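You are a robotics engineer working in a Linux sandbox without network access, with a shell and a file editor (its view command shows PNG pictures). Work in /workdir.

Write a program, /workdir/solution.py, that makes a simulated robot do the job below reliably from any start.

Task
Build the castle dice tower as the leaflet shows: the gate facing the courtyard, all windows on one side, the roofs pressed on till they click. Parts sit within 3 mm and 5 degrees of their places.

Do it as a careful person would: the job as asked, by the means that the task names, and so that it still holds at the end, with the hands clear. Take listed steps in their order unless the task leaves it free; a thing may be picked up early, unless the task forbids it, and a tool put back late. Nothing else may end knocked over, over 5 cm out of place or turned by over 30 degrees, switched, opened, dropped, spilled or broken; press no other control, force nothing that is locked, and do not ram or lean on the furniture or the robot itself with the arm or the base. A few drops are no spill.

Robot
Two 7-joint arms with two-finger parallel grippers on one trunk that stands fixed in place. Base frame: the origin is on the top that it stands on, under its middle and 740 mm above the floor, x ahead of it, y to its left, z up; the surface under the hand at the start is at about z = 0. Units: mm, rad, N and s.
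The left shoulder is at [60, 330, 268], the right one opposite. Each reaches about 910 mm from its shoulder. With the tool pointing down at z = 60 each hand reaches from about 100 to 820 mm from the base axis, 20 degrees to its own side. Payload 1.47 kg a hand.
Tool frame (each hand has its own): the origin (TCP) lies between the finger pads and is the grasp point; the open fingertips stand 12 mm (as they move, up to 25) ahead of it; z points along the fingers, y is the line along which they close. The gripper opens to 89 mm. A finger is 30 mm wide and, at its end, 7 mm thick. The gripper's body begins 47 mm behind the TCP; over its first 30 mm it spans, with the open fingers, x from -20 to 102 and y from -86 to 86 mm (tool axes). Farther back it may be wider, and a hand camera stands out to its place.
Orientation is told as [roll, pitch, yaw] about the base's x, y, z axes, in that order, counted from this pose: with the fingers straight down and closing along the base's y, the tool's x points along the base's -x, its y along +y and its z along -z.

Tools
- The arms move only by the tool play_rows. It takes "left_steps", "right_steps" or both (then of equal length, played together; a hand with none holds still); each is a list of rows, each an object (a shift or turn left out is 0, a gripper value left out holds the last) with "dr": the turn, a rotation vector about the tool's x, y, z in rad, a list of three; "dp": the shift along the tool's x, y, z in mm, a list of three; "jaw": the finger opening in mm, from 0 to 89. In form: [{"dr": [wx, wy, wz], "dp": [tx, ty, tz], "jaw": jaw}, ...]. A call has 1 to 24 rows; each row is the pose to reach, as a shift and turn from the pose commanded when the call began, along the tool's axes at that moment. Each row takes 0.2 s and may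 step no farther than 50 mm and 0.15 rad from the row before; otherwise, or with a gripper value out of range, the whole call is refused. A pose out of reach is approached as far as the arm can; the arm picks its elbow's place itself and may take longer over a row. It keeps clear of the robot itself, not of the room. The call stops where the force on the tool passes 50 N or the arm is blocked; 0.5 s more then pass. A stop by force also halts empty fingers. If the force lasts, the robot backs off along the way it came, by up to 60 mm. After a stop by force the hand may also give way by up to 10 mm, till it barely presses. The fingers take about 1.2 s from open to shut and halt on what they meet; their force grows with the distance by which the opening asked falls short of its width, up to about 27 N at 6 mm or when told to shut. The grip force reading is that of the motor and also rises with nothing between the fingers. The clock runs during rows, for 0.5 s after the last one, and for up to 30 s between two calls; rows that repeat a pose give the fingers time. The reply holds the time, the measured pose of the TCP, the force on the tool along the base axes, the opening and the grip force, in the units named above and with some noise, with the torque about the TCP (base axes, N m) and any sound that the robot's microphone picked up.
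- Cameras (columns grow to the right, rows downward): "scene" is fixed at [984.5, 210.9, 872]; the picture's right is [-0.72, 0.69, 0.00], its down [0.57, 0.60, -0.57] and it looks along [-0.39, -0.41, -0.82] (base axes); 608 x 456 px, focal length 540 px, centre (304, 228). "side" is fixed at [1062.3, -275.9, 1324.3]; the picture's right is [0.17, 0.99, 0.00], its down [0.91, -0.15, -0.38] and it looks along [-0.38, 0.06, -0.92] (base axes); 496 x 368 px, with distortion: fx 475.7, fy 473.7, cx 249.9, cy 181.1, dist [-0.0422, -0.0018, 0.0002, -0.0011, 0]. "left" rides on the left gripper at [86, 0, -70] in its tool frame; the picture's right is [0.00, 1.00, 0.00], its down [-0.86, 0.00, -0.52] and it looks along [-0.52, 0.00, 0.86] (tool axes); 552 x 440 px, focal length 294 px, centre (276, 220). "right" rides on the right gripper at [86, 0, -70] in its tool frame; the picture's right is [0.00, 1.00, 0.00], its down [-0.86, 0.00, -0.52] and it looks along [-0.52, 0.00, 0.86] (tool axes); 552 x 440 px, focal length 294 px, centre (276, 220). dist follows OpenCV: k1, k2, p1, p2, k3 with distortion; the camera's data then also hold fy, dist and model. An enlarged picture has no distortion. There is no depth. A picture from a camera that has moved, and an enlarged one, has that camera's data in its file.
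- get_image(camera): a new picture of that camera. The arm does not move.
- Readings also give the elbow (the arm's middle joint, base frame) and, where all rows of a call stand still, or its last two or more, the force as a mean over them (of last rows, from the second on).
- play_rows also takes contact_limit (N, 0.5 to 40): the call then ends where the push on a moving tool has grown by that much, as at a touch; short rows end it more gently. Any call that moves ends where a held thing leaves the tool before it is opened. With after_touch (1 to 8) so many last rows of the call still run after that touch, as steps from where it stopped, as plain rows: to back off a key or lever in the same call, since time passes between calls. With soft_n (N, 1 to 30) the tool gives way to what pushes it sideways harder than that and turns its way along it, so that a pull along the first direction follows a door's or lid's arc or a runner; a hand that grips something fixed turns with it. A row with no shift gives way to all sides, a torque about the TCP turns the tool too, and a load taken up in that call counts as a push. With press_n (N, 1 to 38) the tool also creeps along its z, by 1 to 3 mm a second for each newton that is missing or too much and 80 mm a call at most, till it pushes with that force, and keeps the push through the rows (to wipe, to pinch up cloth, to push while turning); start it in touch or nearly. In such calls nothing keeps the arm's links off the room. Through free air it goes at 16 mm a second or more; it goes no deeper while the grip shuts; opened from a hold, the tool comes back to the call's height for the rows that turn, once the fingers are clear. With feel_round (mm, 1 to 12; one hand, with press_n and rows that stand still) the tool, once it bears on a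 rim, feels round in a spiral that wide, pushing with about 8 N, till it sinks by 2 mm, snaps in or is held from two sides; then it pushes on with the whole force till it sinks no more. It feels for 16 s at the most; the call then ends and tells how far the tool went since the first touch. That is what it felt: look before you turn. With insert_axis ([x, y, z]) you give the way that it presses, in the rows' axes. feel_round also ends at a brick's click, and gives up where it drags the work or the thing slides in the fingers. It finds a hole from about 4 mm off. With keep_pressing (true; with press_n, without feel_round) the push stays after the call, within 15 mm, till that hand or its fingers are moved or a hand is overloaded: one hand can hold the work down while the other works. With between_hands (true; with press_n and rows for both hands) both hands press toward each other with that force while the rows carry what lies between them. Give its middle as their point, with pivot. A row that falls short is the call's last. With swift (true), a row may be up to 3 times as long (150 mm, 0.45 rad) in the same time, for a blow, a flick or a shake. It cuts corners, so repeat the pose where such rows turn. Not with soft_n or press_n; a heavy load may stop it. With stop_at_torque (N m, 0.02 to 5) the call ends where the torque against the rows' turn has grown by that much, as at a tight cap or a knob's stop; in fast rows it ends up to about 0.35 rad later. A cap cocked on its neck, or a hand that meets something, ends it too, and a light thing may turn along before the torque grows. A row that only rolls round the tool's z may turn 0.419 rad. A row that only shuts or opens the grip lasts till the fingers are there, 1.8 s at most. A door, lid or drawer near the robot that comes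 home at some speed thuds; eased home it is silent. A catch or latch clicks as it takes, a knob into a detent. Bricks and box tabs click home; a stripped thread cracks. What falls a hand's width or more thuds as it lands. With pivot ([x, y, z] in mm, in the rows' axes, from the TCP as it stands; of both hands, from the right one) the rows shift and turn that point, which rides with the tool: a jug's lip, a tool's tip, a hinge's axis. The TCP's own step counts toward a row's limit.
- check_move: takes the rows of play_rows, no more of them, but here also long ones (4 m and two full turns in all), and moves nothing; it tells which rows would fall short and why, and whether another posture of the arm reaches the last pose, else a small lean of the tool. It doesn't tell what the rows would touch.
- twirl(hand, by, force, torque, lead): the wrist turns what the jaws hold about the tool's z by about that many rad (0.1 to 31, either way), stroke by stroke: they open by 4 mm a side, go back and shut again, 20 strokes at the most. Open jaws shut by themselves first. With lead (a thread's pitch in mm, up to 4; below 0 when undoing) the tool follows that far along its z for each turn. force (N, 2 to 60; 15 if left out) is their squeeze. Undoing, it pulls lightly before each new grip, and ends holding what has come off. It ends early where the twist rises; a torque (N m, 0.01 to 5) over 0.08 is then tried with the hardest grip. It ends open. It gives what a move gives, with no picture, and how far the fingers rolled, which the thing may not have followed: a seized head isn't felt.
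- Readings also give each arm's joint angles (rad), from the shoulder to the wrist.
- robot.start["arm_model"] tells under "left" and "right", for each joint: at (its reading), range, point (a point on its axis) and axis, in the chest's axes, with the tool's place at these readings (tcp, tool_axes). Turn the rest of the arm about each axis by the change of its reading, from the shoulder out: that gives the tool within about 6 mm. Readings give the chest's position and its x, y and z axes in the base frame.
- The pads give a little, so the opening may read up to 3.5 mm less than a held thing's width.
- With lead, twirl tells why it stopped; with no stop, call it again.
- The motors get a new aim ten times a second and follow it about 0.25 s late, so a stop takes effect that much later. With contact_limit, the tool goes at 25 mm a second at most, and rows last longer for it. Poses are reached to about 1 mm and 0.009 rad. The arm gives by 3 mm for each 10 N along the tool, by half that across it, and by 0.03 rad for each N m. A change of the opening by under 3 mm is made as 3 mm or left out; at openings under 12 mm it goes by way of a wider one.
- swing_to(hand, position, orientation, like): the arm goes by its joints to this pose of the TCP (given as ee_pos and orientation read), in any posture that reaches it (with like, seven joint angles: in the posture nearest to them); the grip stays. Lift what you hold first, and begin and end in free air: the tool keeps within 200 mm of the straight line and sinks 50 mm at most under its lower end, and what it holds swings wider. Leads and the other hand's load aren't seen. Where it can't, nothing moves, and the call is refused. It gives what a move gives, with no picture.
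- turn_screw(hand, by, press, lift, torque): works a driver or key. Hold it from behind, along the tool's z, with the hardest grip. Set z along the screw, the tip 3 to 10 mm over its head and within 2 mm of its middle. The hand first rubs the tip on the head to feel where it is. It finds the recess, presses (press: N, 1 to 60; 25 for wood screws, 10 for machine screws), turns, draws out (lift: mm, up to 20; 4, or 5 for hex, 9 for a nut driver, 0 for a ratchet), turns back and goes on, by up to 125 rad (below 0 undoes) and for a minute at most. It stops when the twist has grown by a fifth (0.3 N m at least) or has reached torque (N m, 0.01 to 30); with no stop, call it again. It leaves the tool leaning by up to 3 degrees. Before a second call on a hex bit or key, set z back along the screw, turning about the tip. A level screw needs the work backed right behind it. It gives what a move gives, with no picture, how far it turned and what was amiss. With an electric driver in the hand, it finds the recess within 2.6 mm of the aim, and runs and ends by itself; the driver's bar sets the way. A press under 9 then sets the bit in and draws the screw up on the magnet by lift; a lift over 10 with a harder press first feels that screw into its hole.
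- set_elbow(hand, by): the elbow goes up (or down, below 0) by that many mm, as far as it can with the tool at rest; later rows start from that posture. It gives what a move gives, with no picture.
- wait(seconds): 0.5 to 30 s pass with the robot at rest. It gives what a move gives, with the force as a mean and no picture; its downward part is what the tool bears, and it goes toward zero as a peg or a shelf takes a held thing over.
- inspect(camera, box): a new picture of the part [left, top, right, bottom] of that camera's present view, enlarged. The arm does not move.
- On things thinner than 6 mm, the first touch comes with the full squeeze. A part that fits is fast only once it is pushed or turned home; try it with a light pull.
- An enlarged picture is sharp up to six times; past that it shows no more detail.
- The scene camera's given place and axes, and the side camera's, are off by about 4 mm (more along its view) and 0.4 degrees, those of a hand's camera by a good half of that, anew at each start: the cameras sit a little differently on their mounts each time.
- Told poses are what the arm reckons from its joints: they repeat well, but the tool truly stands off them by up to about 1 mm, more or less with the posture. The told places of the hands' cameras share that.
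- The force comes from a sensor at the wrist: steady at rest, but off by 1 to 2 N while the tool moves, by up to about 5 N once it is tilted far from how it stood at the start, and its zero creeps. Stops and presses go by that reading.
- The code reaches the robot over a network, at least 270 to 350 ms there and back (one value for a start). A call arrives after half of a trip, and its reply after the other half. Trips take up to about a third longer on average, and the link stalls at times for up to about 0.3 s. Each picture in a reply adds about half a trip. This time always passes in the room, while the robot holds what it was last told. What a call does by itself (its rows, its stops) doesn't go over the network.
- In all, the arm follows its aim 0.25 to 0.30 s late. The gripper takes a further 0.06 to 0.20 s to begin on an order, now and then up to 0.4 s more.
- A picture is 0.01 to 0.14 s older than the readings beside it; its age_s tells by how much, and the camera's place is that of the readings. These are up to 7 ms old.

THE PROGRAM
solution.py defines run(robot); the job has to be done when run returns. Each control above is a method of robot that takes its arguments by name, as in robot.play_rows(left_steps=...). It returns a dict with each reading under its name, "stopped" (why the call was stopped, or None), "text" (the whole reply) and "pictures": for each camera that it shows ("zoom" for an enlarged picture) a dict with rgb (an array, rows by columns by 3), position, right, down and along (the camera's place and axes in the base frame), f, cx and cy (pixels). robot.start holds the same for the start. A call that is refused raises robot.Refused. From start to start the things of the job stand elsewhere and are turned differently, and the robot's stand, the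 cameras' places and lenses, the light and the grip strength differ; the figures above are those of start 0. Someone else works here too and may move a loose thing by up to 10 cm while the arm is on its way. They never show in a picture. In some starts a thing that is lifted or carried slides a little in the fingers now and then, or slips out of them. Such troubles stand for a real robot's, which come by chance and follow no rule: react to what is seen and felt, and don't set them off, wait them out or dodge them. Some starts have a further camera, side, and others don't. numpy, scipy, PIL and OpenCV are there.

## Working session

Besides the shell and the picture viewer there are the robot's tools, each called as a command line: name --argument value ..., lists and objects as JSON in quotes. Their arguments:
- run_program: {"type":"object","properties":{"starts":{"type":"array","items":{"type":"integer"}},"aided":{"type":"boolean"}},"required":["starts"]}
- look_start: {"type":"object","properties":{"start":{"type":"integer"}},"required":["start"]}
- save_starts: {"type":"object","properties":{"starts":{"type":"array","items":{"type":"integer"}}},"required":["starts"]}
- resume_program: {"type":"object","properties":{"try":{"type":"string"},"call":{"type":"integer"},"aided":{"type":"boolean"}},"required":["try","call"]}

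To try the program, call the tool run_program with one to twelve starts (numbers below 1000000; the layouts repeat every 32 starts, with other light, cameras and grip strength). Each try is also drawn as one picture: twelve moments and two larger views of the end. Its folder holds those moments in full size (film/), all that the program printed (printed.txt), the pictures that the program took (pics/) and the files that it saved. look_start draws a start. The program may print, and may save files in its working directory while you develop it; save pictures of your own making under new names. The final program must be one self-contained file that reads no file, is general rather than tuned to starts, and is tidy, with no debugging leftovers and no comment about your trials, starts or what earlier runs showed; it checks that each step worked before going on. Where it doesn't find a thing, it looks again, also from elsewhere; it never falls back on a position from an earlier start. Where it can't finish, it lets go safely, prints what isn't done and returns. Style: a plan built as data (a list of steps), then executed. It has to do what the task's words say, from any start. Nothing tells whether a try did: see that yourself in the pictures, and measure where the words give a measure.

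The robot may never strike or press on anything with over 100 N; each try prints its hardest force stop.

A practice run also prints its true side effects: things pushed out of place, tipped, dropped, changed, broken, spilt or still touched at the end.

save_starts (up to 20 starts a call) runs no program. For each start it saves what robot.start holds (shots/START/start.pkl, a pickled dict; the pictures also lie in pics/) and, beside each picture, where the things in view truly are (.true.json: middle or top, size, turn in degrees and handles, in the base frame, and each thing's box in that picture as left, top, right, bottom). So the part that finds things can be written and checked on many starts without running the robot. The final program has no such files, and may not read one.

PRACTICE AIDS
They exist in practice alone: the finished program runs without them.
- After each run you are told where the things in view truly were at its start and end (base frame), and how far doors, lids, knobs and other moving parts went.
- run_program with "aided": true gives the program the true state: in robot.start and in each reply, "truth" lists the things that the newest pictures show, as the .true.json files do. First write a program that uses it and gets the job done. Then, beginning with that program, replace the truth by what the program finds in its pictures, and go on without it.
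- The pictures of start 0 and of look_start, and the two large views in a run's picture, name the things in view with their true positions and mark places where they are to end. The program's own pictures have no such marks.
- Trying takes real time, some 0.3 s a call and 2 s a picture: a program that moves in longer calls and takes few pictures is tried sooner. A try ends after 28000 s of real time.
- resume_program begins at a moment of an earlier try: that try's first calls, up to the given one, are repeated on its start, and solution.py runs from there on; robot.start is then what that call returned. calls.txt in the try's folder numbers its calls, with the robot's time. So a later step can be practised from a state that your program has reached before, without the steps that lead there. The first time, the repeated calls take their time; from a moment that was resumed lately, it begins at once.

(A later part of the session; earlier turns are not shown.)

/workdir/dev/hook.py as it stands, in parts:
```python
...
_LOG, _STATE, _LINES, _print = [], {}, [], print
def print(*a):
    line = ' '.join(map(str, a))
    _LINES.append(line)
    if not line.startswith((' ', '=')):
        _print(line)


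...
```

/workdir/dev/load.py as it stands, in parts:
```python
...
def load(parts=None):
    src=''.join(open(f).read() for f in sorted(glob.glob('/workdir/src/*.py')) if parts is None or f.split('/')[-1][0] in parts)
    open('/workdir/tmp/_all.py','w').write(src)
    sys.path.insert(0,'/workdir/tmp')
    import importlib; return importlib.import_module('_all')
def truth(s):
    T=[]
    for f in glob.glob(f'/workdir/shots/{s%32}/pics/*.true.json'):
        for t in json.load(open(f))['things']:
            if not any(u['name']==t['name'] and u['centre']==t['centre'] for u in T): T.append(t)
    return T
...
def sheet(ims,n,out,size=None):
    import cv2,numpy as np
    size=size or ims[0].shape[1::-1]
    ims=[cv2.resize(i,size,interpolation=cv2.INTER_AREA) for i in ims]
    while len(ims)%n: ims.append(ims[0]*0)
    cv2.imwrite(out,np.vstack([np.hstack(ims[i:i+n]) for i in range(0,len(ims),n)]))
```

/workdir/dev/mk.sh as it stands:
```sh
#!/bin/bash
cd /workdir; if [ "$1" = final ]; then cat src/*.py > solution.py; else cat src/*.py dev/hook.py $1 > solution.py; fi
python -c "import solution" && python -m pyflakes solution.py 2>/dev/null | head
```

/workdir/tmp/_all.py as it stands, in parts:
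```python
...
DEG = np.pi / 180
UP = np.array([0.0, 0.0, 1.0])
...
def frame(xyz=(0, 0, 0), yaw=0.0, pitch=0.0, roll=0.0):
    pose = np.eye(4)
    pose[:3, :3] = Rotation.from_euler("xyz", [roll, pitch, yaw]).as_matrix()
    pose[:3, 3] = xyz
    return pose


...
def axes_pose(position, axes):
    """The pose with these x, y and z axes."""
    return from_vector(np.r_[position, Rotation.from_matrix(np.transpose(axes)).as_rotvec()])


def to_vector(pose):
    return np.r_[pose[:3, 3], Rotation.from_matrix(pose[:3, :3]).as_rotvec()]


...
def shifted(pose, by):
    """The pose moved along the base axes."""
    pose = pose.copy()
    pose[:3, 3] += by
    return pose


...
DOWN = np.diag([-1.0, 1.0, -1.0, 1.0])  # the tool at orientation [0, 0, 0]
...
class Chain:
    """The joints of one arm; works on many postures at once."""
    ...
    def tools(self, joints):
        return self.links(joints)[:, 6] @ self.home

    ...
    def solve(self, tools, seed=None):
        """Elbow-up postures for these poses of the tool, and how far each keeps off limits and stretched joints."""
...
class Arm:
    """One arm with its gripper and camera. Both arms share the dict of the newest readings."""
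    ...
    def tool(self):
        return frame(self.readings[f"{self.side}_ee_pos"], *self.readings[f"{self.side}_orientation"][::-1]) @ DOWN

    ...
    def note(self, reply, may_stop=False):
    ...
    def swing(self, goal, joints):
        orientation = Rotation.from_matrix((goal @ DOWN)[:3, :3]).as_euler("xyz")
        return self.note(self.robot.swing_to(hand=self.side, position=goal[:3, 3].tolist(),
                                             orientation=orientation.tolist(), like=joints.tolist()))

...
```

```bash
cd /workdir && cat > tmp/j1.py <<'E'
import sys,re; sys.path.insert(0,'dev')
from load import *
M=load('abcde'); globals().update({k:v for k,v in vars(M).items() if not k.startswith('__')})
np.set_printoptions(precision=2,suppress=True,linewidth=200)
for run in sys.argv[1:]:
    L=pickle.load(open(f'runs/{run}/log.pkl','rb')); S=pickle.load(open(f'runs/{run}/snaps.pkl','rb')); am=list(S.values())[0]['arm_model']
    ch={s:Chain(am[s],frame((0,0,268))) for s in am}
    ref=Counter(int(m[1]) for m in re.finditer(r'#(\d+) REFUSED',open(f'runs/{run}/dev.txt').read()))
    last=0; print(run); pj={}
    for i,e in enumerate(L):
        n=sum(v for k,v in ref.items() if last<=k<e['n']); last=e['n']
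        j,lw=ch[e['side']].solve(e['tool'][None])
        if n: print('   from',pj.get(e['side'])); print(n,i,e['who'],e['side'],e['tool'][:3,3],j[0],lw)
        pj[e['side']]=j[0]
E
OMP_NUM_THREADS=1 python tmp/j1.py 017_start63 017_start34 017_start39 017_start33 017_start46
```

```text
017_start63
   from [ 0.48  0.67  0.    1.67  0.99  1.13 -2.23]
5 41 mouth_seen right [ 552.3 -302.3  249.2] [-0.34 -0.03  0.    2.35  1.42  1.14  0.91] [0.7]
   from [ 0.64  0.92  0.    1.2  -0.68  1.58  2.35]
11 45 mouth_seen left [ 535.6 -232.6  250.4] [ 0.97  0.52  0.    1.62 -1.69  0.61 -1.13] [0.56]
   from [ 0.98  0.57  0.    1.65 -1.8   0.62 -1.01]
12 47 overview left [ 508.3 -132.5  277.4] [ 0.8   0.23  0.    1.8  -0.    0.61  0.  ] [0.56]
   from [ 0.8   0.23  0.    1.8  -0.    0.61  0.  ]
12 48 mouth_seen left [ 529.9 -232.9  248.5] [ 0.99  0.51  0.    1.64 -1.68  0.62 -1.12] [0.57]
017_start34
   from [ 0.22  0.53  0.    1.85  0.9   1.02 -2.19]
12 45 mouth_seen left [ 557.2 -143.7  246.1] [0.64 0.36 0.   1.91 2.14 0.67 0.73] [0.62]
   from [0.64 0.36 0.   1.91 2.14 0.67 0.73]
12 46 overview left [ 508.4 -156.   290.6] [0.83 0.45 0.   1.33 0.   1.11 0.  ] [0.78]
   from [0.83 0.45 0.   1.33 0.   1.11 0.  ]
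10 47 mouth_seen left [ 556.1 -143.1  245.7] [0.65 0.36 0.   1.91 2.13 0.67 0.74] [0.62]
   from [0.65 0.36 0.   1.91 2.13 0.67 0.74]
12 48 overview left [ 507.9 -156.1  290.4] [ 0.83  0.46  0.    1.33 -0.    1.11  0.  ] [0.78]
   from [ 0.21  0.57  0.    1.77  0.83  1.11 -2.23]
12 53 mouth_seen left [ 557.3 -144.   245.1] [0.64 0.37 0.   1.9  2.13 0.67 0.74] [0.62]
017_start39
   from [ 0.13  0.94  0.    1.12  0.5   1.64 -2.45]
12 43 mouth_seen left [ 498.8 -162.8  247.6] [0.56 0.45 0.   1.79 1.58 1.11 0.95] [1.06]
   from [0.56 0.45 0.   1.79 1.58 1.11 0.95]
11 44 overview left [ 531.8 -168.8  290.3] [0.81 0.57 0.   1.16 0.   1.17 0.  ] [0.61]
   from [0.81 0.57 0.   1.16 0.   1.17 0.  ]
8 45 mouth_seen left [ 498.  -162.   246.8] [0.56 0.45 0.   1.8  1.58 1.1  0.94] [1.05]
   from [0.56 0.45 0.   1.8  1.58 1.1  0.94]
11 46 overview left [ 531.5 -169.5  289.7] [ 0.81  0.57  0.    1.16 -0.    1.17  0.  ] [0.61]
   from [ 0.81  0.57  0.    1.16 -0.    1.17  0.  ]
8 47 mouth_seen left [ 499.  -162.   246.5] [0.56 0.45 0.   1.79 1.58 1.1  0.94] [1.05]
   from [0.56 0.45 0.   1.79 1.58 1.1  0.94]
11 48 overview left [ 531.2 -169.3  289.9] [ 0.81  0.57  0.    1.16 -0.    1.17  0.  ] [0.61]
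   from [ 0.81  0.57  0.    1.16 -0.    1.17  0.  ]
20 49 set_down left [595.1 135.7  88.3] [ 0.12  0.87  0.    1.24  0.56  1.55 -2.41] [0.65]
   from [ 0.09  0.96  0.    1.13  0.62  1.67 -2.4 ]
12 52 mouth_seen left [ 497.8 -162.9  248.1] [0.58 0.42 0.   1.77 1.45 1.03 1.06] [0.98]
017_start33
   from [-0.13  0.47  0.    1.92  1.11  1.93 -2.48]
4 51 check right [508.3 -10.  284.8] [ 0.62  0.25  0.    1.57  0.    1.32 -0.  ] [1.02]
   from [ 0.62  0.25  0.    1.57  0.    1.32 -0.  ]
13 52 check right [508.6 -10.  284.8] [ 0.62  0.25  0.    1.56  0.    1.33 -0.01] [1.01]
   from [ 0.62  0.25  0.    1.56  0.    1.33 -0.01]
13 53 check right [508.8 -10.1 285. ] [0.62 0.25 0.   1.56 0.   1.33 0.  ] [1.01]
   from [0.62 0.25 0.   1.56 0.   1.33 0.  ]
13 54 check right [508.1 -10.1 285.5] [ 0.62  0.25  0.    1.56 -0.    1.33  0.  ] [1.01]
   from [ 0.62  0.25  0.    1.56 -0.    1.33  0.  ]
13 55 check right [508.7 -10.5 285. ] [0.62 0.25 0.   1.56 0.   1.33 0.  ] [1.01]
   from [0.62 0.25 0.   1.56 0.   1.33 0.  ]
13 56 check right [508.8 -10.2 284.7] [ 0.62  0.25  0.    1.56  0.    1.33 -0.  ] [1.01]
   from [ 0.62  0.25  0.    1.56  0.    1.33 -0.  ]
13 57 check right [508.8 -10.3 284.9] [0.62 0.26 0.   1.56 0.   1.33 0.  ] [1.01]
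   from [0.62 0.26 0.   1.56 0.   1.33 0.  ]
13 58 check right [508.6 -10.6 284.9] [ 0.62  0.25  0.    1.56 -0.    1.33  0.  ] [1.01]
017_start46
   from [ 0.78  0.51  0.    2.    1.2   1.12 -2.43]
1 44 mouth_seen right [ 456.7 -137.4  249.4] [0.23 0.73 0.   1.12 0.42 2.26 0.47] [0.57]
   from [-0.31  0.15  0.    2.39  1.21  1.79  0.55]
2 51 sight right [186.1 214.1  86.3] [ 1.34  0.46  0.    1.85  0.    0.83 -1.8 ] [0.78]
   from [ 0.54  0.3   0.    1.89  0.02  0.93 -0.39]
13 63 check right [490.9 -58.1 285.4] [ 0.56  0.1   0.    1.75 -0.    1.28  0.  ] [1.2]
   from [ 0.56  0.1   0.    1.75 -0.    1.28  0.  ]
13 64 check right [492.6 -58.  284.8] [ 0.56  0.11  0.    1.74 -0.    1.29  0.  ] [1.19]
   from [ 0.56  0.11  0.    1.74 -0.    1.29  0.  ]
13 65 check right [492.2 -58.2 284.8] [ 0.56  0.11  0.    1.75 -0.    1.28 -0.  ] [1.2]
   from [ 0.56  0.11  0.    1.75 -0.    1.28 -0.  ]
13 66 check right [492.2 -57.7 285.2] [ 0.56  0.11  0.    1.74  0.    1.29 -0.  ] [1.19]
   from [ 0.56  0.11  0.    1.74  0.    1.29 -0.  ]
13 67 check right [491.3 -57.3 284.9] [ 0.56  0.11  0.    1.75 -0.    1.29  0.  ] [1.2]
   from [ 0.56  0.11  0.    1.75 -0.    1.29  0.  ]
13 68 check right [492.1 -57.8 284.7] [ 0.56  0.11  0.    1.75 -0.    1.28  0.  ] [1.2]
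   from [ 0.56  0.11  0.    1.75 -0.    1.28  0.  ]
13 69 check right [491.6 -57.9 284.9] [ 0.56  0.11  0.    1.75 -0.    1.28  0.  ] [1.2]
   from [ 0.56  0.11  0.    1.75 -0.    1.28  0.  ]
13 70 check right [491.8 -58.1 284.9] [ 0.56  0.11  0.    1.75 -0.    1.29  0.  ] [1.2]
```

```bash
cd /workdir && cat > tmp/x1.py <<'E'

def run(robot):
    readings = dict(robot.start)
    L, R = arms = [Arm(robot, s, readings) for s in ('left', 'right')]
    def go(arm, j, tag='', like=True):
        j = np.array(j, float)
        goal = arm.chain.tools(j)[0]
        try:
            if like: r = arm.swing(goal, j)
            else:
                r = arm.note(robot.swing_to(hand=arm.side, position=goal[:3, 3].tolist(), orientation=Rotation.from_matrix((goal @ DOWN)[:3, :3]).as_euler("xyz").tolist()))
            _print(tag, 'ok', j, '->', arm.joints, arm.tool[:3, 3], r['t'])
            return True
        except robot.Refused as e:
            _print(tag, 'REFUSED', j, 'from', arm.joints, e)
    for a in arms:
        go(a, a.chain.solve(a.rest[None])[0][0], 'park')
    P1 = np.array([0.98, 0.5, 0, 1.65, -1.8, 0.62, -1.01]); P2 = np.array([0.8, 0.23, 0, 1.8, 0, 0.61, 0])
    go(L, P2, 'P2')
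    if not go(L, P1, 'P1'):
        for s in (0.25, 0.5, 0.75, 1): go(L, P2 + s * (P1 - P2), f's{s}')
    if not go(L, P2, 'back'):
        for s in (0.25, 0.5, 0.75, 1): go(L, P1 + s * (P2 - P1), f's{s}')
    P3 = np.array([0.56, 0.45, 0, 1.79, 1.58, 1.11, 0.95]); P4 = np.array([0.81, 0.57, 0, 1.16, 0, 1.17, 0])
    go(L, P4, 'P4')
    if not go(L, P3, 'P3'):
        for s in (0.25, 0.5, 0.75, 1): go(L, P4 + s * (P3 - P4), f's{s}')
    if not go(L, P4, 'back'):
        for s in (0.25, 0.5, 0.75, 1): go(L, P3 + s * (P4 - P3), f's{s}')
    go(L, L.chain.solve(L.rest[None])[0][0], 'park')
    go(R, [0.62, 0.25, 0, 1.57, 0, 1.32, 0], 'R')
    for x, y in ((300, 200), (250, 200), (200, 200), (180, 200), (150, 200), (123, 181)):
        for yaw in (0, 90, 180, 270):
            g = frame((x, y, 150), yaw * DEG) @ DOWN
            j, lw = R.chain.solve(g[None])
            if lw[0] > .1: go(R, j[0], f'{x},{y},{yaw}')
E
dev/mk.sh tmp/x1.py
```

```text
(no output)
```

run_program --starts '[0]'

```text
start 0: the program ran to its end; ended at 76 s after 32 calls; force stops 0; side effects: none; picture: runs/018_start0/film.png
truly, at the start (base frame, mm): castle courtyard middle [556.0, -203.0, 7.0], turned 81.0 degrees; grey gatehouse middle [491.0, -430.0, 34.0], turned 92.0 degrees; beige storey middle [614.0, -546.0, 28.0], turned 92.0 degrees; purple storey middle [611.0, -426.0, 28.0], turned 92.0 degrees; battlement crown middle [494.0, -550.0, 24.0], turned 92.0 degrees; long rampart middle [650.0, 50.0, 21.0], turned 90.0 degrees; long rampart middle [595.0, 50.0, 21.0], turned 90.0 degrees; short rampart middle [650.0, 170.0, 21.0], turned 180.0 degrees; corner pillar middle [465.0, 0.0, 26.0], turned 90.0 degrees; red pennant middle [465.0, 125.0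, 30.0], turned 90.0 degrees; corner pillar middle [465.0, 55.0, 26.0], turned 90.0 degrees; yellow pennant middle [465.0, 190.0, 30.0], turned 90.0 degrees; blue turret roof middle [533.0, 5.0, 17.0], turned 90.0 degrees; blue turret roof middle [511.0, 48.0, 11.0], turned -99.0 degrees; blue turret roof middle [542.0, 94.0, 11.0], turned -59.0 degrees; blue turret roof middle [533.0, 170.0, 17.0], turned 90.0 degrees
truly, at the end (base frame, mm): castle courtyard middle [556.0, -203.0, 7.0], turned 81.0 degrees; grey gatehouse middle [491.0, -430.0, 34.0], turned 92.0 degrees; beige storey middle [614.0, -546.0, 28.0], turned 92.0 degrees; purple storey middle [611.0, -426.0, 28.0], turned 92.0 degrees; battlement crown middle [494.0, -550.0, 24.0], turned 92.0 degrees; long rampart middle [650.0, 50.0, 21.0], turned 90.0 degrees; long rampart middle [595.0, 50.0, 21.0], turned 90.0 degrees; short rampart middle [650.0, 170.0, 21.0], turned 180.0 degrees; corner pillar middle [465.0, 0.0, 26.0], turned 90.0 degrees; red pennant middle [465.0, 125.0, 30.0], turned 90.0 degrees; corner pillar middle [465.0, 55.0, 26.0], turned 90.0 degrees; yellow pennant middle [465.0, 190.0, 30.0], turned 90.0 degrees; blue turret roof middle [533.0, 5.0, 17.0], turned 90.0 degrees; blue turret roof middle [511.0, 48.0, 11.0], turned -99.0 degrees; blue turret roof middle [542.0, 94.0, 11.0], turned -59.0 degrees; blue turret roof middle [533.0, 170.0, 17.0], turned 90.0 degrees
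4
250,200,0 ok [ 1.23  0.38  0.    1.77  0.    0.99 -1.92] -> [ 1.18  0.38  0.06  1.77 -0.02  0.99 -1.9 ] [249.9 200.2 150.6] 50.0
250,200,90 ok [1.23 0.38 0.   1.77 0.   0.99 2.8 ] -> [ 1.26  0.38 -0.04  1.77  0.02  0.99  2.79] [250.6 200.  150.5] 56.4
250,200,180 ok [1.23 0.38 0.   1.77 0.   0.99 1.23] -> [ 1.18  0.38  0.05  1.77 -0.02  0.99  1.24] [251.1 199.7 150.3] 59.2
250,200,270 ok [ 1.23  0.38  0.    1.77  0.    0.99 -0.34] -> [ 1.22  0.38  0.01  1.77 -0.    0.99 -0.34] [250.1 199.7 150.7] 62.1
200,200,0 REFUSED [ 1.31  0.34  0.    1.84  0.    0.97 -1.83] from [ 1.22  0.38  0.01  1.77 -0.    0.99 -0.34] it found no way there; nothing moved
200,200,90 ok [1.31 0.34 0.   1.84 0.   0.97 2.88] -> [ 1.35  0.34 -0.04  1.84  0.01  0.96  2.87] [200.  200.2 150.6] 67.1
200,200,180 ok [1.31 0.34 0.   1.84 0.   0.97 1.31] -> [ 1.28  0.34  0.04  1.84 -0.02  0.97  1.32] [200.6 200.  149.9] 70.0
200,200,270 ok [ 1.31  0.34  0.    1.84  0.    0.97 -0.26] -> [ 1.26  0.34  0.05  1.83 -0.02  0.97 -0.24] [200.7 200.4 150.3] 72.8
180,200,0 REFUSED [ 1.35  0.32  0.    1.86  0.    0.96 -1.79] from [ 1.26  0.34  0.05  1.83 -0.02  0.97 -0.24] it found no way there; nothing moved
180,200,90 REFUSED [1.35 0.32 0.   1.86 0.   0.96 2.92] from [ 1.26  0.34  0.05  1.83 -0.02  0.97 -0.24] it found no way there; nothing moved
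180,200,180 REFUSED [1.35 0.32 0.   1.86 0.   0.96 1.35] from [ 1.26  0.34  0.05  1.83 -0.02  0.97 -0.24] it found no way there; nothing moved
180,200,270 REFUSED [ 1.35  0.32  0.    1.86  0.    0.96 -0.22] from [ 1.26  0.34  0.05  1.83 -0.02  0.97 -0.24] it found no way there; nothing moved
150,200,0 REFUSED [ 1.4   0.3   0.    1.89  0.    0.95 -1.74] from [ 1.26  0.34  0.05  1.83 -0.02  0.97 -0.24] it found no way there; nothing moved
150,200,180 REFUSED [1.4  0.3  0.   1.89 0.   0.95 1.4 ] from [ 1.26  0.34  0.05  1.83 -0.02  0.97 -0.24] it found no way there; nothing moved
150,200,270 REFUSED [ 1.4   0.3   0.    1.89  0.    0.95 -0.17] from [ 1.26  0.34  0.05  1.83 -0.02  0.97 -0.24] it found no way there; nothing moved
123,181,0 REFUSED [ 1.45  0.23  0.    1.98  0.    0.92 -1.69] from [ 1.26  0.34  0.05  1.83 -0.02  0.97 -0.24] it found no way there; nothing moved
123,181,180 REFUSED [1.45 0.23 0.   1.98 0.   0.92 1.45] from [ 1.26  0.34  0.05  1.83 -0.02  0.97 -0.24] it found no way there; nothing moved
123,181,270 REFUSED [ 1.45  0.23  0.    1.98  0.    0.92 -0.12] from [ 1.26  0.34  0.05  1.83 -0.02  0.97 -0.24] it found no way there; nothing moved
```

```bash
cd /workdir && head -20 runs/018_start0/printed.txt | cut -c1-200
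```

```text
park ok [-0.56 -0.54  0.    2.25  0.    1.44 -0.56] -> [-0.58 -0.55  0.01  2.25  0.01  1.44 -0.57] [329.8 500.3 330.6] 3.2
park ok [-0.56 -0.54  0.    2.25 -0.    1.44 -0.56] -> [-0.58 -0.54  0.02  2.25  0.01  1.44 -0.57] [ 329.9 -500.1  330. ] 6.4
P2 ok [0.8  0.23 0.   1.8  0.   0.61 0.  ] -> [ 0.79  0.23  0.01  1.8  -0.01  0.61  0.01] [ 509.5 -131.8  279.3] 9.8
P1 ok [ 0.98  0.5   0.    1.65 -1.8   0.62 -1.01] -> [ 0.99  0.5  -0.02  1.65 -1.8   0.62 -1.01] [ 533.7 -232.4  258.9] 13.1
back ok [0.8  0.23 0.   1.8  0.   0.61 0.  ] -> [ 0.76  0.23  0.04  1.8  -0.02  0.61  0.01] [ 509.1 -132.8  279.3] 17.0
P4 ok [0.81 0.57 0.   1.16 0.   1.17 0.  ] -> [ 0.78  0.56  0.05  1.17 -0.03  1.16  0.02] [ 532.3 -167.1  287.3] 18.8
P3 ok [0.56 0.45 0.   1.79 1.58 1.11 0.95] -> [0.52 0.45 0.04 1.79 1.57 1.09 0.95] [ 495.9 -163.9  248.3] 21.6
back ok [0.81 0.57 0.   1.16 0.   1.17 0.  ] -> [0.81 0.57 0.   1.16 0.   1.17 0.  ] [ 533.1 -166.7  287.1] 24.5
park ok [-0.56 -0.54  0.    2.25  0.    1.44 -0.56] -> [-0.58 -0.55  0.02  2.25  0.01  1.44 -0.57] [330.  499.8 329.6] 28.1
R ok [0.62 0.25 0.   1.57 0.   1.32 0.  ] -> [ 0.59  0.25  0.04  1.57 -0.01  1.32  0.  ] [508.1 -10.9 282.9] 31.3
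300,200,0 ok [ 1.15  0.44  0.    1.68  0.    1.02 -2.  ] -> [ 1.1   0.45  0.05  1.67 -0.03  1.03 -1.98] [300.2 200.  150.6] 35.4
300,200,90 ok [1.15 0.44 0.   1.68 0.   1.02 2.72] -> [ 1.16  0.44 -0.02  1.68  0.01  1.02  2.71] [300.2 200.2 150. ] 41.7
300,200,180 ok [1.15 0.44 0.   1.68 0.   1.02 1.15] -> [ 1.09  0.45  0.06  1.68 -0.03  1.02  1.16] [300.5 199.4 149.9] 44.5
300,200,270 ok [ 1.15  0.44  0.    1.68  0.    1.02 -0.43] -> [ 1.15  0.45 -0.    1.67  0.    1.02 -0.43] [300.4 199.7 150.2] 47.4
250,200,0 ok [ 1.23  0.38  0.    1.77  0.    0.99 -1.92] -> [ 1.18  0.38  0.06  1.77 -0.02  0.99 -1.9 ] [249.9 200.2 150.6] 50.0
250,200,90 ok [1.23 0.38 0.   1.77 0.   0.99 2.8 ] -> [ 1.26  0.38 -0.04  1.77  0.02  0.99  2.79] [250.6 200.  150.5] 56.4
250,200,180 ok [1.23 0.38 0.   1.77 0.   0.99 1.23] -> [ 1.18  0.38  0.05  1.77 -0.02  0.99  1.24] [251.1 199.7 150.3] 59.2
250,200,270 ok [ 1.23  0.38  0.    1.77  0.    0.99 -0.34] -> [ 1.22  0.38  0.01  1.77 -0.    0.99 -0.34] [250.1 199.7 150.7] 62.1
200,200,0 REFUSED [ 1.31  0.34  0.    1.84  0.    0.97 -1.83] from [ 1.22  0.38  0.01  1.77 -0.    0.99 -0.34] it found no way there; nothing moved
200,200,90 ok [1.31 0.34 0.   1.84 0.   0.97 2.88] -> [ 1.35  0.34 -0.04  1.84  0.01  0.96  2.87] [200.  200.2 150.6] 67.1
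```

```bash
cd /workdir && grep -n leaflet runs/017_start63/dev.txt; cat > tmp/x2.py <<'E'

def run(robot):
    s0 = _pickle.loads(_S0)
    readings = dict(robot.wait(seconds=0.5))
    class RR: pass
    ch = Chain(s0['left'], axes_pose(readings["chest position"], readings["chest axes"]))
    def joints(): return np.array(readings['left_joint angles'])
    def go(j, tag='', like=True):
        j = np.array(j, float); goal = ch.tools(j)[0]
        kw = dict(like=j.tolist()) if like else {}
        try:
            readings.update(robot.swing_to(hand='left', position=goal[:3, 3].tolist(), orientation=Rotation.from_matrix((goal @ DOWN)[:3, :3]).as_euler("xyz").tolist(), **kw))
            _print(tag, 'ok', j, '->', joints(), goal[:3, 3], readings['t']); return True
        except robot.Refused as e:
            _print(tag, 'REFUSED', j, goal[:3, 3])
    def up(j, h): return ch.solve(frame(h * UP) @ ch.tools(j), j)[0][0]
    P1 = joints(); P2 = np.array([0.8, 0.23, 0, 1.8, 0, 0.61, 0])
    _print(P1)
    go(up(P1, 150), 'up')
    for s in (1, 0.75, 0.5, 0.25):
        if go(up(P1, 150) + s * (up(P2, 100) - up(P1, 150)), f'hi s{s}'): break
    go(up(P1, 150), 'up')
    go(P1, 'down')
    for s in (0.1, 0.2, 0.3, 0.4, 0.5, 0.6, 0.7, 0.8, 0.9, 1):
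        go(P1 + s * (P2 - P1), f's{s}')
    for s in (0, 0.2, 0.4, 0.6, 0.8):
        if go(P1 + s * (P2 - P1), f'back s{s}'): break
    go(P1, 'P1')
    go(P2, 'P2 nolike', False)
E
python - <<'E'
import pickle
S=pickle.load(open('/workdir/runs/017_start63/snaps.pkl','rb')); am=list(S.values())[0]['arm_model']
open('/workdir/tmp/x2.py','a').write(f'\n_S0={pickle.dumps(am)!r}\n')
E
dev/mk.sh tmp/x2.py
```

```text
61:   leaflet 0 [ 347.27 -158.24    0.  ] h-7.9 l0.0
```

resume_program --try "017_start63" --call 267

```text
start 63: the program ran to its end; ended at 604 s after 20 calls; force stops 0; side effects: dt roof2 is still touched; picture: runs/019_start63/film.png
truly, at the start (base frame, mm): castle courtyard middle [568.0, -194.0, 7.0], turned 102.0 degrees; grey gatehouse middle [497.0, -447.0, 34.0], turned 85.0 degrees; beige storey middle [606.0, -578.0, 28.0], turned 85.0 degrees; purple storey middle [617.0, -458.0, 28.0], turned 85.0 degrees; battlement crown middle [486.0, -566.0, 24.0], turned 85.0 degrees; long rampart middle [658.0, 64.0, 21.0], turned 93.0 degrees; long rampart middle [603.0, 61.0, 21.0], turned 93.0 degrees; short rampart middle [651.0, 184.0, 21.0], turned -177.0 degrees; corner pillar middle [476.0, 4.0, 26.0], turned 93.0 degrees; red pennant middle [469.0, 129.0, 30.0], turned 93.0 degrees; corner pillar middle [473.0, 59.0, 26.0], turned 93.0 degrees; yellow pennant middle [465.0, 194.0, 30.0], turned 93.0 degrees; blue turret roof middle [543.0, 12.0, 17.0], turned 93.0 degrees; blue turret roof middle [602.0, 129.0, 11.0], turned -93.0 degrees; blue turret roof middle [540.0, 147.0, 11.0], turned 31.0 degrees; blue turret roof middle [534.0, 177.0, 17.0], turned 93.0 degrees
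truly, at the end (base frame, mm): castle courtyard middle [568.0, -194.0, 7.0], turned 102.0 degrees; grey gatehouse middle [582.0, -257.0, 38.0], turned 102.0 degrees; beige storey middle [582.0, -257.0, 86.0], turned 102.0 degrees; purple storey middle [582.0, -257.0, 128.0], turned 102.0 degrees; battlement crown middle [582.0, -257.0, 166.0], turned -168.0 degrees; long rampart middle [600.0, -168.0, 25.0], turned 102.0 degrees; long rampart middle [529.0, -183.0, 25.0], turned 102.0 degrees; short rampart middle [551.0, -115.0, 25.0], turned -78.0 degrees; corner pillar middle [587.0, -107.0, 30.0], turned 102.0 degrees; red pennant middle [468.0, 129.0, 30.0], turned 93.0 degrees; corner pillar middle [517.0, -123.0, 30.0], turned 12.0 degrees; yellow pennant middle [464.0, 194.0, 29.0], turned 93.0 degrees; blue turret roof middle [542.0, 13.0, 17.0], turned 93.0 degrees; blue turret roof middle [553.0, -239.0, 240.0], turned 147.0 degrees; blue turret roof middle [565.0, -283.0, 195.0], turned -109.0 degrees; blue turret roof middle [533.0, 177.0, 17.0], turned 93.0 degrees
[ 0.96  0.52  0.02  1.64 -1.73  0.61 -1.09]
up ok [ 0.97  0.37  0.02  1.53 -1.34  0.63 -1.56] -> [ 0.96  0.36  0.03  1.54 -1.35  0.62 -1.56] [ 531.55 -231.41  388.6 ] 576.1
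hi s1 REFUSED [ 0.8   0.2   0.    1.56 -0.    0.89  0.  ] [ 509.2  -132.19  379.16]
hi s0.75 ok [ 0.84  0.24  0.    1.55 -0.34  0.82 -0.39] -> [ 0.79  0.24  0.06  1.55 -0.35  0.83 -0.38] [ 531.68 -138.21  373.97] 579.6
up ok [ 0.97  0.37  0.02  1.53 -1.34  0.63 -1.56] -> [ 1.    0.36 -0.03  1.54 -1.32  0.61 -1.56] [ 531.55 -231.41  388.6 ] 582.8
down ok [ 0.96  0.52  0.02  1.64 -1.73  0.61 -1.09] -> [ 0.96  0.52  0.02  1.64 -1.73  0.62 -1.09] [ 531.55 -231.41  238.6 ] 584.5
s0.1 ok [ 0.95  0.49  0.02  1.66 -1.56  0.61 -0.98] -> [ 0.92  0.49  0.05  1.66 -1.56  0.62 -0.99] [ 536.04 -213.52  240.19] 585.9
s0.2 ok [ 0.93  0.47  0.01  1.68 -1.38  0.61 -0.87] -> [ 0.92  0.47  0.03  1.67 -1.39  0.62 -0.87] [ 538.2  -197.09  241.48] 587.4
s0.3 ok [ 0.92  0.44  0.01  1.69 -1.21  0.61 -0.76] -> [ 0.88  0.43  0.06  1.69 -1.23  0.62 -0.76] [ 538.28 -182.37  242.81] 588.8
s0.4 ok [ 0.9   0.41  0.01  1.71 -1.04  0.61 -0.65] -> [ 0.88  0.41  0.03  1.71 -1.04  0.61 -0.65] [ 536.57 -169.55  244.52] 590.0
s0.5 ok [ 0.88  0.38  0.01  1.72 -0.86  0.61 -0.55] -> [ 0.85  0.38  0.05  1.72 -0.89  0.62 -0.53] [ 533.43 -158.74  246.94] 591.4
s0.6 ok [ 0.87  0.35  0.01  1.74 -0.69  0.61 -0.44] -> [ 0.81  0.35  0.07  1.74 -0.72  0.62 -0.42] [ 529.22 -149.94  250.38] 592.6
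s0.7 ok [ 0.85  0.32  0.01  1.75 -0.52  0.61 -0.33] -> [ 0.82  0.32  0.03  1.75 -0.53  0.61 -0.32] [ 524.33 -143.07  255.11] 594.0
s0.8 ok [ 0.83  0.29  0.    1.77 -0.35  0.61 -0.22] -> [ 0.79  0.29  0.05  1.77 -0.37  0.62 -0.21] [ 519.12 -138.    261.36] 595.3
s0.9 ok [ 0.82  0.26  0.    1.78 -0.17  0.61 -0.11] -> [ 0.75  0.26  0.07  1.78 -0.2   0.61 -0.09] [ 513.96 -134.47  269.34] 596.6
s1 ok [0.8  0.23 0.   1.8  0.   0.61 0.  ] -> [ 0.79  0.23  0.01  1.8  -0.01  0.61  0.01] [ 509.2  -132.19  279.16] 597.9
back s0 REFUSED [ 0.96  0.52  0.02  1.64 -1.73  0.61 -1.09] [ 531.55 -231.41  238.6 ]
back s0.2 ok [ 0.93  0.47  0.01  1.68 -1.38  0.61 -0.87] -> [ 0.94  0.46  0.01  1.68 -1.38  0.61 -0.88] [ 538.2  -197.09  241.48] 601.5
P1 ok [ 0.96  0.52  0.02  1.64 -1.73  0.61 -1.09] -> [ 0.96  0.53  0.02  1.64 -1.72  0.62 -1.1 ] [ 531.55 -231.41  238.6 ] 603.0
P2 nolike REFUSED [0.8  0.23 0.   1.8  0.   0.61 0.  ] [ 509.2  -132.19  279.16]
```

```bash
cd /workdir && python - <<'E'
import sys; sys.path.insert(0,'dev')
from load import *
import cv2,numpy as np
ims=[cv2.imread(f'shots/{s}/pics/000_scene.png') for s in (1,14,19,25,28,0)]
sheet(ims,3,'tmp/a.png')
for s in (1,14,19,25,28):
    print(s,[(t['name'][:12],[int(x) for x in t['centre'][:2]]) for t in truth(s)])
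E
```

```text
1 [('castle court', [461, -43]), ('grey gatehou', [591, -241]), ('beige storey', [760, -254]), ('purple store', [682, -163]), ('battlement c', [669, -332]), ('long rampart', [354, 206]), ('long rampart', [312, 171]), ('short rampar', [277, 298]), ('corner pilla', [245, 48]), ('red pennant', [164, 144]), ('corner pilla', [210, 90]), ('yellow penna', [122, 194]), ('blue turret ', [294, 96]), ('blue turret ', [258, 138]), ('blue turret ', [206, 173]), ('blue turret ', [187, 222])]
14 [('castle court', [444, -89]), ('grey gatehou', [565, -225]), ('beige storey', [735, -224]), ('purple store', [650, -139]), ('battlement c', [651, -309]), ('long rampart', [354, 212]), ('long rampart', [315, 173]), ('short rampar', [269, 297]), ('corner pilla', [258, 46]), ('red pennant', [169, 135]), ('corner pilla', [219, 85]), ('yellow penna', [123, 181]), ('blue turret ', [303, 98]), ('blue turret ', [285, 156]), ('blue turret ', [221, 145]), ('blue turret ', [186, 214])]
19 [('castle court', [470, 9]), ('grey gatehou', [554, -223]), ('beige storey', [723, -220]), ('purple store', [637, -137]), ('battlement c', [640, -306]), ('long rampart', [354, 212]), ('long rampart', [315, 173]), ('short rampar', [269, 297]), ('corner pilla', [258, 46]), ('red pennant', [169, 135]), ('corner pilla', [219, 85]), ('yellow penna', [123, 181]), ('blue turret ', [303, 98]), ('blue turret ', [292, 153]), ('blue turret ', [248, 172]), ('blue turret ', [186, 214])]
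25 [('castle court', [472, 5]), ('grey gatehou', [586, -239]), ('beige storey', [755, -244]), ('purple store', [672, -157]), ('battlement c', [668, -327]), ('long rampart', [357, 215]), ('long rampart', [316, 178]), ('short rampar', [276, 304]), ('corner pilla', [254, 53]), ('red pennant', [169, 146]), ('corner pilla', [217, 94]), ('yellow penna', [125, 194]), ('blue turret ', [301, 103]), ('blue turret ', [225, 170]), ('blue turret ', [265, 225]), ('blue turret ', [189, 224])]
28 [('castle court', [463, -55]), ('grey gatehou', [554, -224]), ('beige storey', [724, -220]), ('purple store', [637, -137]), ('battlement c', [641, -307]), ('long rampart', [354, 212]), ('long rampart', [315, 173]), ('short rampar', [269, 297]), ('corner pilla', [258, 46]), ('red pennant', [169, 135]), ('corner pilla', [219, 85]), ('yellow penna', [123, 181]), ('blue turret ', [303, 98]), ('blue turret ', [251, 115]), ('blue turret ', [253, 240]), ('blue turret ', [186, 214])]
```

View /workdir/tmp/a.png

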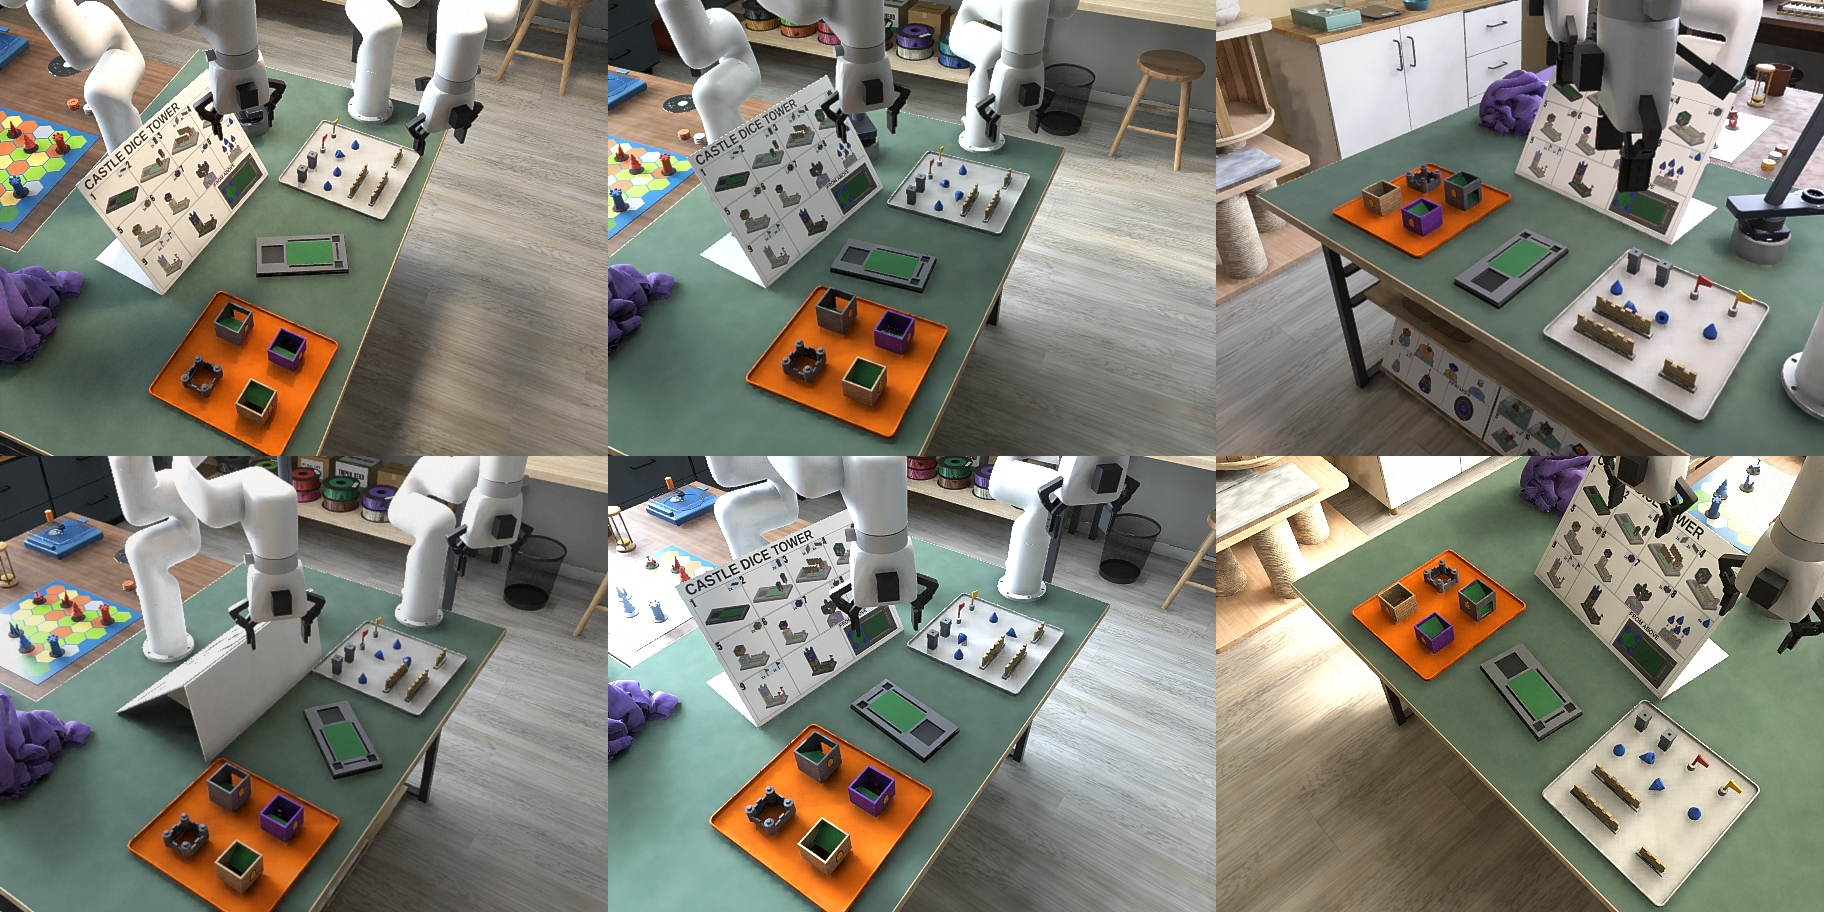

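```bash
cd /workdir && cat > tmp/x1.py <<'E'

def run(robot):
    readings = dict(robot.start)
    L, R = arms = [Arm(robot, s, readings) for s in ('left', 'right')]
    def go(arm, j, tag='', quiet=False):
        j = np.array(j, float)
        goal = arm.chain.tools(j)[0]
        try:
            r = arm.swing(goal, j)
            if not quiet: _print(tag, 'ok', j, '->', arm.joints, arm.tool[:3, 3], r['t'])
            return True
        except robot.Refused as e:
            _print(tag, 'REFUSED', j)
    def chk(arm, goal):
        v = to_vector(inv(arm.tool) @ goal)
        r = robot.check_move(**{arm.side + '_steps': [{'dp': v[:3].tolist(), 'dr': v[3:].tolist()}]})
        _print('     check', r['text'][:400].replace('\n', ' | '))
    for a in arms:
        go(a, a.chain.solve(a.rest[None])[0][0], 'park')
    for park in ([-0.56, -0.54, 0, 2.25, 0, 1.44, -0.56], [-0.9, 0.1, 0, 1.7, 0, 1.3, 0], [-1.5, 0.2, 0, 1.6, 0, 1.3, 0]):
        go(L, park, 'LPARK')
        for yaw, tilt in ((180, 0), (270, 0), (225, -30), (45, 30), (45, 45)):
            g0 = frame((260, 181, 100), yaw * DEG, tilt * DEG) @ DOWN
            j, lw = R.chain.solve(g0[None])
            if lw[0] < .1 or not go(R, j[0], f'start {yaw} {tilt}', True): continue
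            for x in (220, 190, 165, 145, 123):
                g = frame((x, 181, 100), yaw * DEG, tilt * DEG) @ DOWN
                j, lw = R.chain.solve(g[None], j[0])
                if not go(R, j[0], f'  {x},{yaw},{tilt}', x > 123):
                    chk(R, frame((123, 181, 100), yaw * DEG, tilt * DEG) @ DOWN)
                    break
        go(R, R.chain.solve((frame((450, 0, 330), np.pi) @ DOWN)[None])[0][0], 'mid')
    go(R, R.chain.solve(R.rest[None])[0][0], 'park')
    for yaw, tilt in ((225, 0), (135, 0), (45, 0), (45, -15), (45, 15), (45, 30), (45, -30), (225, 30), (225, -30), (45, 45), (225, -45), (135, 30), (315, -30)):
        g0 = frame((300, 100, 130), yaw * DEG, tilt * DEG) @ DOWN
        j, lw = L.chain.solve(g0[None])
        if lw[0] < .1 or not go(L, j[0], f'start {yaw} {tilt}', True): continue
        for s in (0.3, 0.5, 0.7, 0.85, 1):
            g = shifted(g0, s * np.array([-177, 81, -30]))
            j, lw = L.chain.solve(g[None], j[0])
            if not go(L, j[0], f'  L {s},{yaw},{tilt} {lw}', s < 1):
                chk(L, shifted(g0, [-177, 81, -30]))
                break
E
dev/mk.sh tmp/x1.py
```

```text
(no output)
```

run_program --starts '[0]'

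```text
start 0: the program crashed; ended at 63 s after 42 calls; force stops 0; side effects: none; picture: runs/020_start0/film.png
truly, at the start (base frame, mm): castle courtyard middle [556.0, -203.0, 7.0], turned 81.0 degrees; grey gatehouse middle [491.0, -430.0, 34.0], turned 92.0 degrees; beige storey middle [614.0, -546.0, 28.0], turned 92.0 degrees; purple storey middle [611.0, -426.0, 28.0], turned 92.0 degrees; battlement crown middle [494.0, -550.0, 24.0], turned 92.0 degrees; long rampart middle [650.0, 50.0, 21.0], turned 90.0 degrees; long rampart middle [595.0, 50.0, 21.0], turned 90.0 degrees; short rampart middle [650.0, 170.0, 21.0], turned 180.0 degrees; corner pillar middle [465.0, 0.0, 26.0], turned 90.0 degrees; red pennant middle [465.0, 125.0, 30.0], turned 90.0 degrees; corner pillar middle [465.0, 55.0, 26.0], turned 90.0 degrees; yellow pennant middle [465.0, 190.0, 30.0], turned 90.0 degrees; blue turret roof middle [533.0, 5.0, 17.0], turned 90.0 degrees; blue turret roof middle [511.0, 48.0, 11.0], turned -99.0 degrees; blue turret roof middle [542.0, 94.0, 11.0], turned -59.0 degrees; blue turret roof middle [533.0, 170.0, 17.0], turned 90.0 degrees
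truly, at the end (base frame, mm): castle courtyard middle [556.0, -203.0, 7.0], turned 81.0 degrees; grey gatehouse middle [491.0, -430.0, 34.0], turned 92.0 degrees; beige storey middle [614.0, -546.0, 28.0], turned 92.0 degrees; purple storey middle [611.0, -426.0, 28.0], turned 92.0 degrees; battlement crown middle [494.0, -550.0, 24.0], turned 92.0 degrees; long rampart middle [650.0, 50.0, 21.0], turned 90.0 degrees; long rampart middle [595.0, 50.0, 21.0], turned 90.0 degrees; short rampart middle [650.0, 170.0, 21.0], turned 180.0 degrees; corner pillar middle [465.0, 0.0, 26.0], turned 90.0 degrees; red pennant middle [465.0, 125.0, 30.0], turned 90.0 degrees; corner pillar middle [465.0, 55.0, 26.0], turned 90.0 degrees; yellow pennant middle [465.0, 190.0, 30.0], turned 90.0 degrees; blue turret roof middle [533.0, 5.0, 17.0], turned 90.0 degrees; blue turret roof middle [511.0, 48.0, 11.0], turned -99.0 degrees; blue turret roof middle [542.0, 94.0, 11.0], turned -59.0 degrees; blue turret roof middle [533.0, 170.0, 17.0], turned 90.0 degrees
w 1: the arm would meet the other arm; short by 34.0 mm and 0.0 rad; no clear posture reaches the last pose from here; it does with the tool turned by [0.0, 0.262, 0.0] rad about the base axes)
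  123,225,-30 REFUSED [1.33 0.65 0.   1.49 0.26 1.46 0.45]
     check right hand would fall short: row 1 (row 1: the arm would meet the other arm; short by 17.0 mm and 0.0 rad; no clear posture reaches the last pose from here; it does with the tool turned by [0.157, 0.157, -0.14] rad about the base axes)
  123,45,30 REFUSED [ 1.33  0.65  0.    1.49  0.26  1.46 -2.69]
     check right hand would fall short: row 1 (row 1: the arm would meet the other arm; short by 17.0 mm and 0.0 rad; no clear posture reaches the last pose from here; it does with the tool turned by [-0.017, 0.244, -0.087] rad about the base axes)
mid ok [0.7  0.11 0.   1.62 0.   1.41 0.7 ] -> [ 0.75  0.11 -0.05  1.61  0.    1.42  0.7 ] [450.3  -0.1 330.8] 46.8
LPARK ok [-0.9  0.1  0.   1.7  0.   1.3  0. ] -> [-0.77  0.1  -0.13  1.7   0.02  1.3  -0.01] [383.  736.1 308.7] 49.5
  165,180,0 REFUSED [1.37 0.33 0.   2.   0.   0.81 1.37]
     check right hand would fall short: row 1 (row 1: the arm would meet the other arm; short by 46.0 mm and 0.0 rad; no clear posture reaches the last pose from here; it does with the tool turned by [0.262, 0.0, 0.0] rad about the base axes)
Traceback (most recent call last):
  File "solution.py", line 1982, in run
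    if not go(R, j[0], f'  {x},{yaw},{tilt}', x > 123):
           ~~^^^^^^^^^^^^^^^^^^^^^^^^^^^^^^^^^^^^^^^^^
  File "solution.py", line 1962, in go
    r = arm.swing(goal, j)
  File "solution.py", line 988, in swing
    return self.note(self.robot.swing_to(hand=self.side, position=goal[:3, 3].tolist(),
           ~~~~~~~~~^^^^^^^^^^^^^^^^^^^^^^^^^^^^^^^^^^^^^^^^^^^^^^^^^^^^^^^^^^^^^^^^^^^
  File "solution.py", line 938, in note
    raise Trouble(f"the {self.side} arm was stopped: {reply['stopped']}")
<run_path>.Trouble: the right arm was stopped: stopped (left hand): the arm was blocked (arm near the other arm); the commanded pose is now the measured one
```

```bash
cd /workdir && cut -c1-420 runs/020_start0/printed.txt
```

```text
park ok [-0.56 -0.54  0.    2.25  0.    1.44 -0.56] -> [-0.58 -0.55  0.01  2.25  0.01  1.44 -0.57] [329.8 500.3 330.6] 3.2
park ok [-0.56 -0.54  0.    2.25 -0.    1.44 -0.56] -> [-0.58 -0.54  0.02  2.25  0.01  1.44 -0.57] [ 329.9 -500.1  330. ] 6.4
LPARK ok [-0.56 -0.54  0.    2.25  0.    1.44 -0.56] -> [-0.58 -0.54  0.01  2.25  0.01  1.44 -0.56] [329.6 499.2 328. ] 7.5
  145,180,0 REFUSED [1.41 0.32 0.   2.02 0.   0.8  1.41]
     check right hand would fall short: row 1 (row 1: the arm would meet the other arm; short by 38.0 mm and 0.0 rad; no clear posture reaches the last pose from here; it does with the tool turned by [0.262, 0.0, 0.0] rad about the base axes)
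  145,270,0 REFUSED [ 1.41  0.32  0.    2.02  0.    0.8  -0.16]
     check right hand would fall short: row 1 (row 1: the arm would meet the other arm; short by 34.0 mm and 0.0 rad; no clear posture reaches the last pose from here; it does with the tool turned by [0.0, 0.262, 0.0] rad about the base axes)
  123,225,-30 REFUSED [1.33 0.65 0.   1.49 0.26 1.46 0.45]
     check right hand would fall short: row 1 (row 1: the arm would meet the other arm; short by 17.0 mm and 0.0 rad; no clear posture reaches the last pose from here; it does with the tool turned by [0.157, 0.157, -0.14] rad about the base axes)
  123,45,30 REFUSED [ 1.33  0.65  0.    1.49  0.26  1.46 -2.69]
     check right hand would fall short: row 1 (row 1: the arm would meet the other arm; short by 17.0 mm and 0.0 rad; no clear posture reaches the last pose from here; it does with the tool turned by [-0.017, 0.244, -0.087] rad about the base axes)
mid ok [0.7  0.11 0.   1.62 0.   1.41 0.7 ] -> [ 0.75  0.11 -0.05  1.61  0.    1.42  0.7 ] [450.3  -0.1 330.8] 46.8
LPARK ok [-0.9  0.1  0.   1.7  0.   1.3  0. ] -> [-0.77  0.1  -0.13  1.7   0.02  1.3  -0.01] [383.  736.1 308.7] 49.5
  165,180,0 REFUSED [1.37 0.33 0.   2.   0.   0.81 1.37]
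     check right hand would fall short: row 1 (row 1: the arm would meet the other arm; short by 46.0 mm and 0.0 rad; no clear posture reaches the last pose from here; it does with the tool turned by [0.262, 0.0, 0.0] rad about the base axes)
Traceback (most recent call last):
  File "solution.py", line 1982, in run
    if not go(R, j[0], f'  {x},{yaw},{tilt}', x > 123):
           ~~^^^^^^^^^^^^^^^^^^^^^^^^^^^^^^^^^^^^^^^^^
  File "solution.py", line 1962, in go
    r = arm.swing(goal, j)
  File "solution.py", line 988, in swing
    return self.note(self.robot.swing_to(hand=self.side, position=goal[:3, 3].tolist(),
           ~~~~~~~~~^^^^^^^^^^^^^^^^^^^^^^^^^^^^^^^^^^^^^^^^^^^^^^^^^^^^^^^^^^^^^^^^^^^
  File "solution.py", line 938, in note
    raise Trouble(f"the {self.side} arm was stopped: {reply['stopped']}")
<run_path>.Trouble: the right arm was stopped: stopped (left hand): the arm was blocked (arm near the other arm); the commanded pose is now the measured one
```

```bash
cd /workdir && python - <<'E'
s=open('tmp/x1.py').read()
a=s.index("    for park in"); b=s.index("    for yaw, tilt in ((225, 0), (135")
s=s[:a]+s[b:]
s=s.replace("except robot.Refused as e:\n            _print(tag, 'REFUSED', j)","except (robot.Refused, Trouble) as e:\n            _print(tag, 'REFUSED', j, e)")
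open('tmp/x3.py','w').write(s)
E
dev/mk.sh tmp/x3.py
```

```text
(no output)
```

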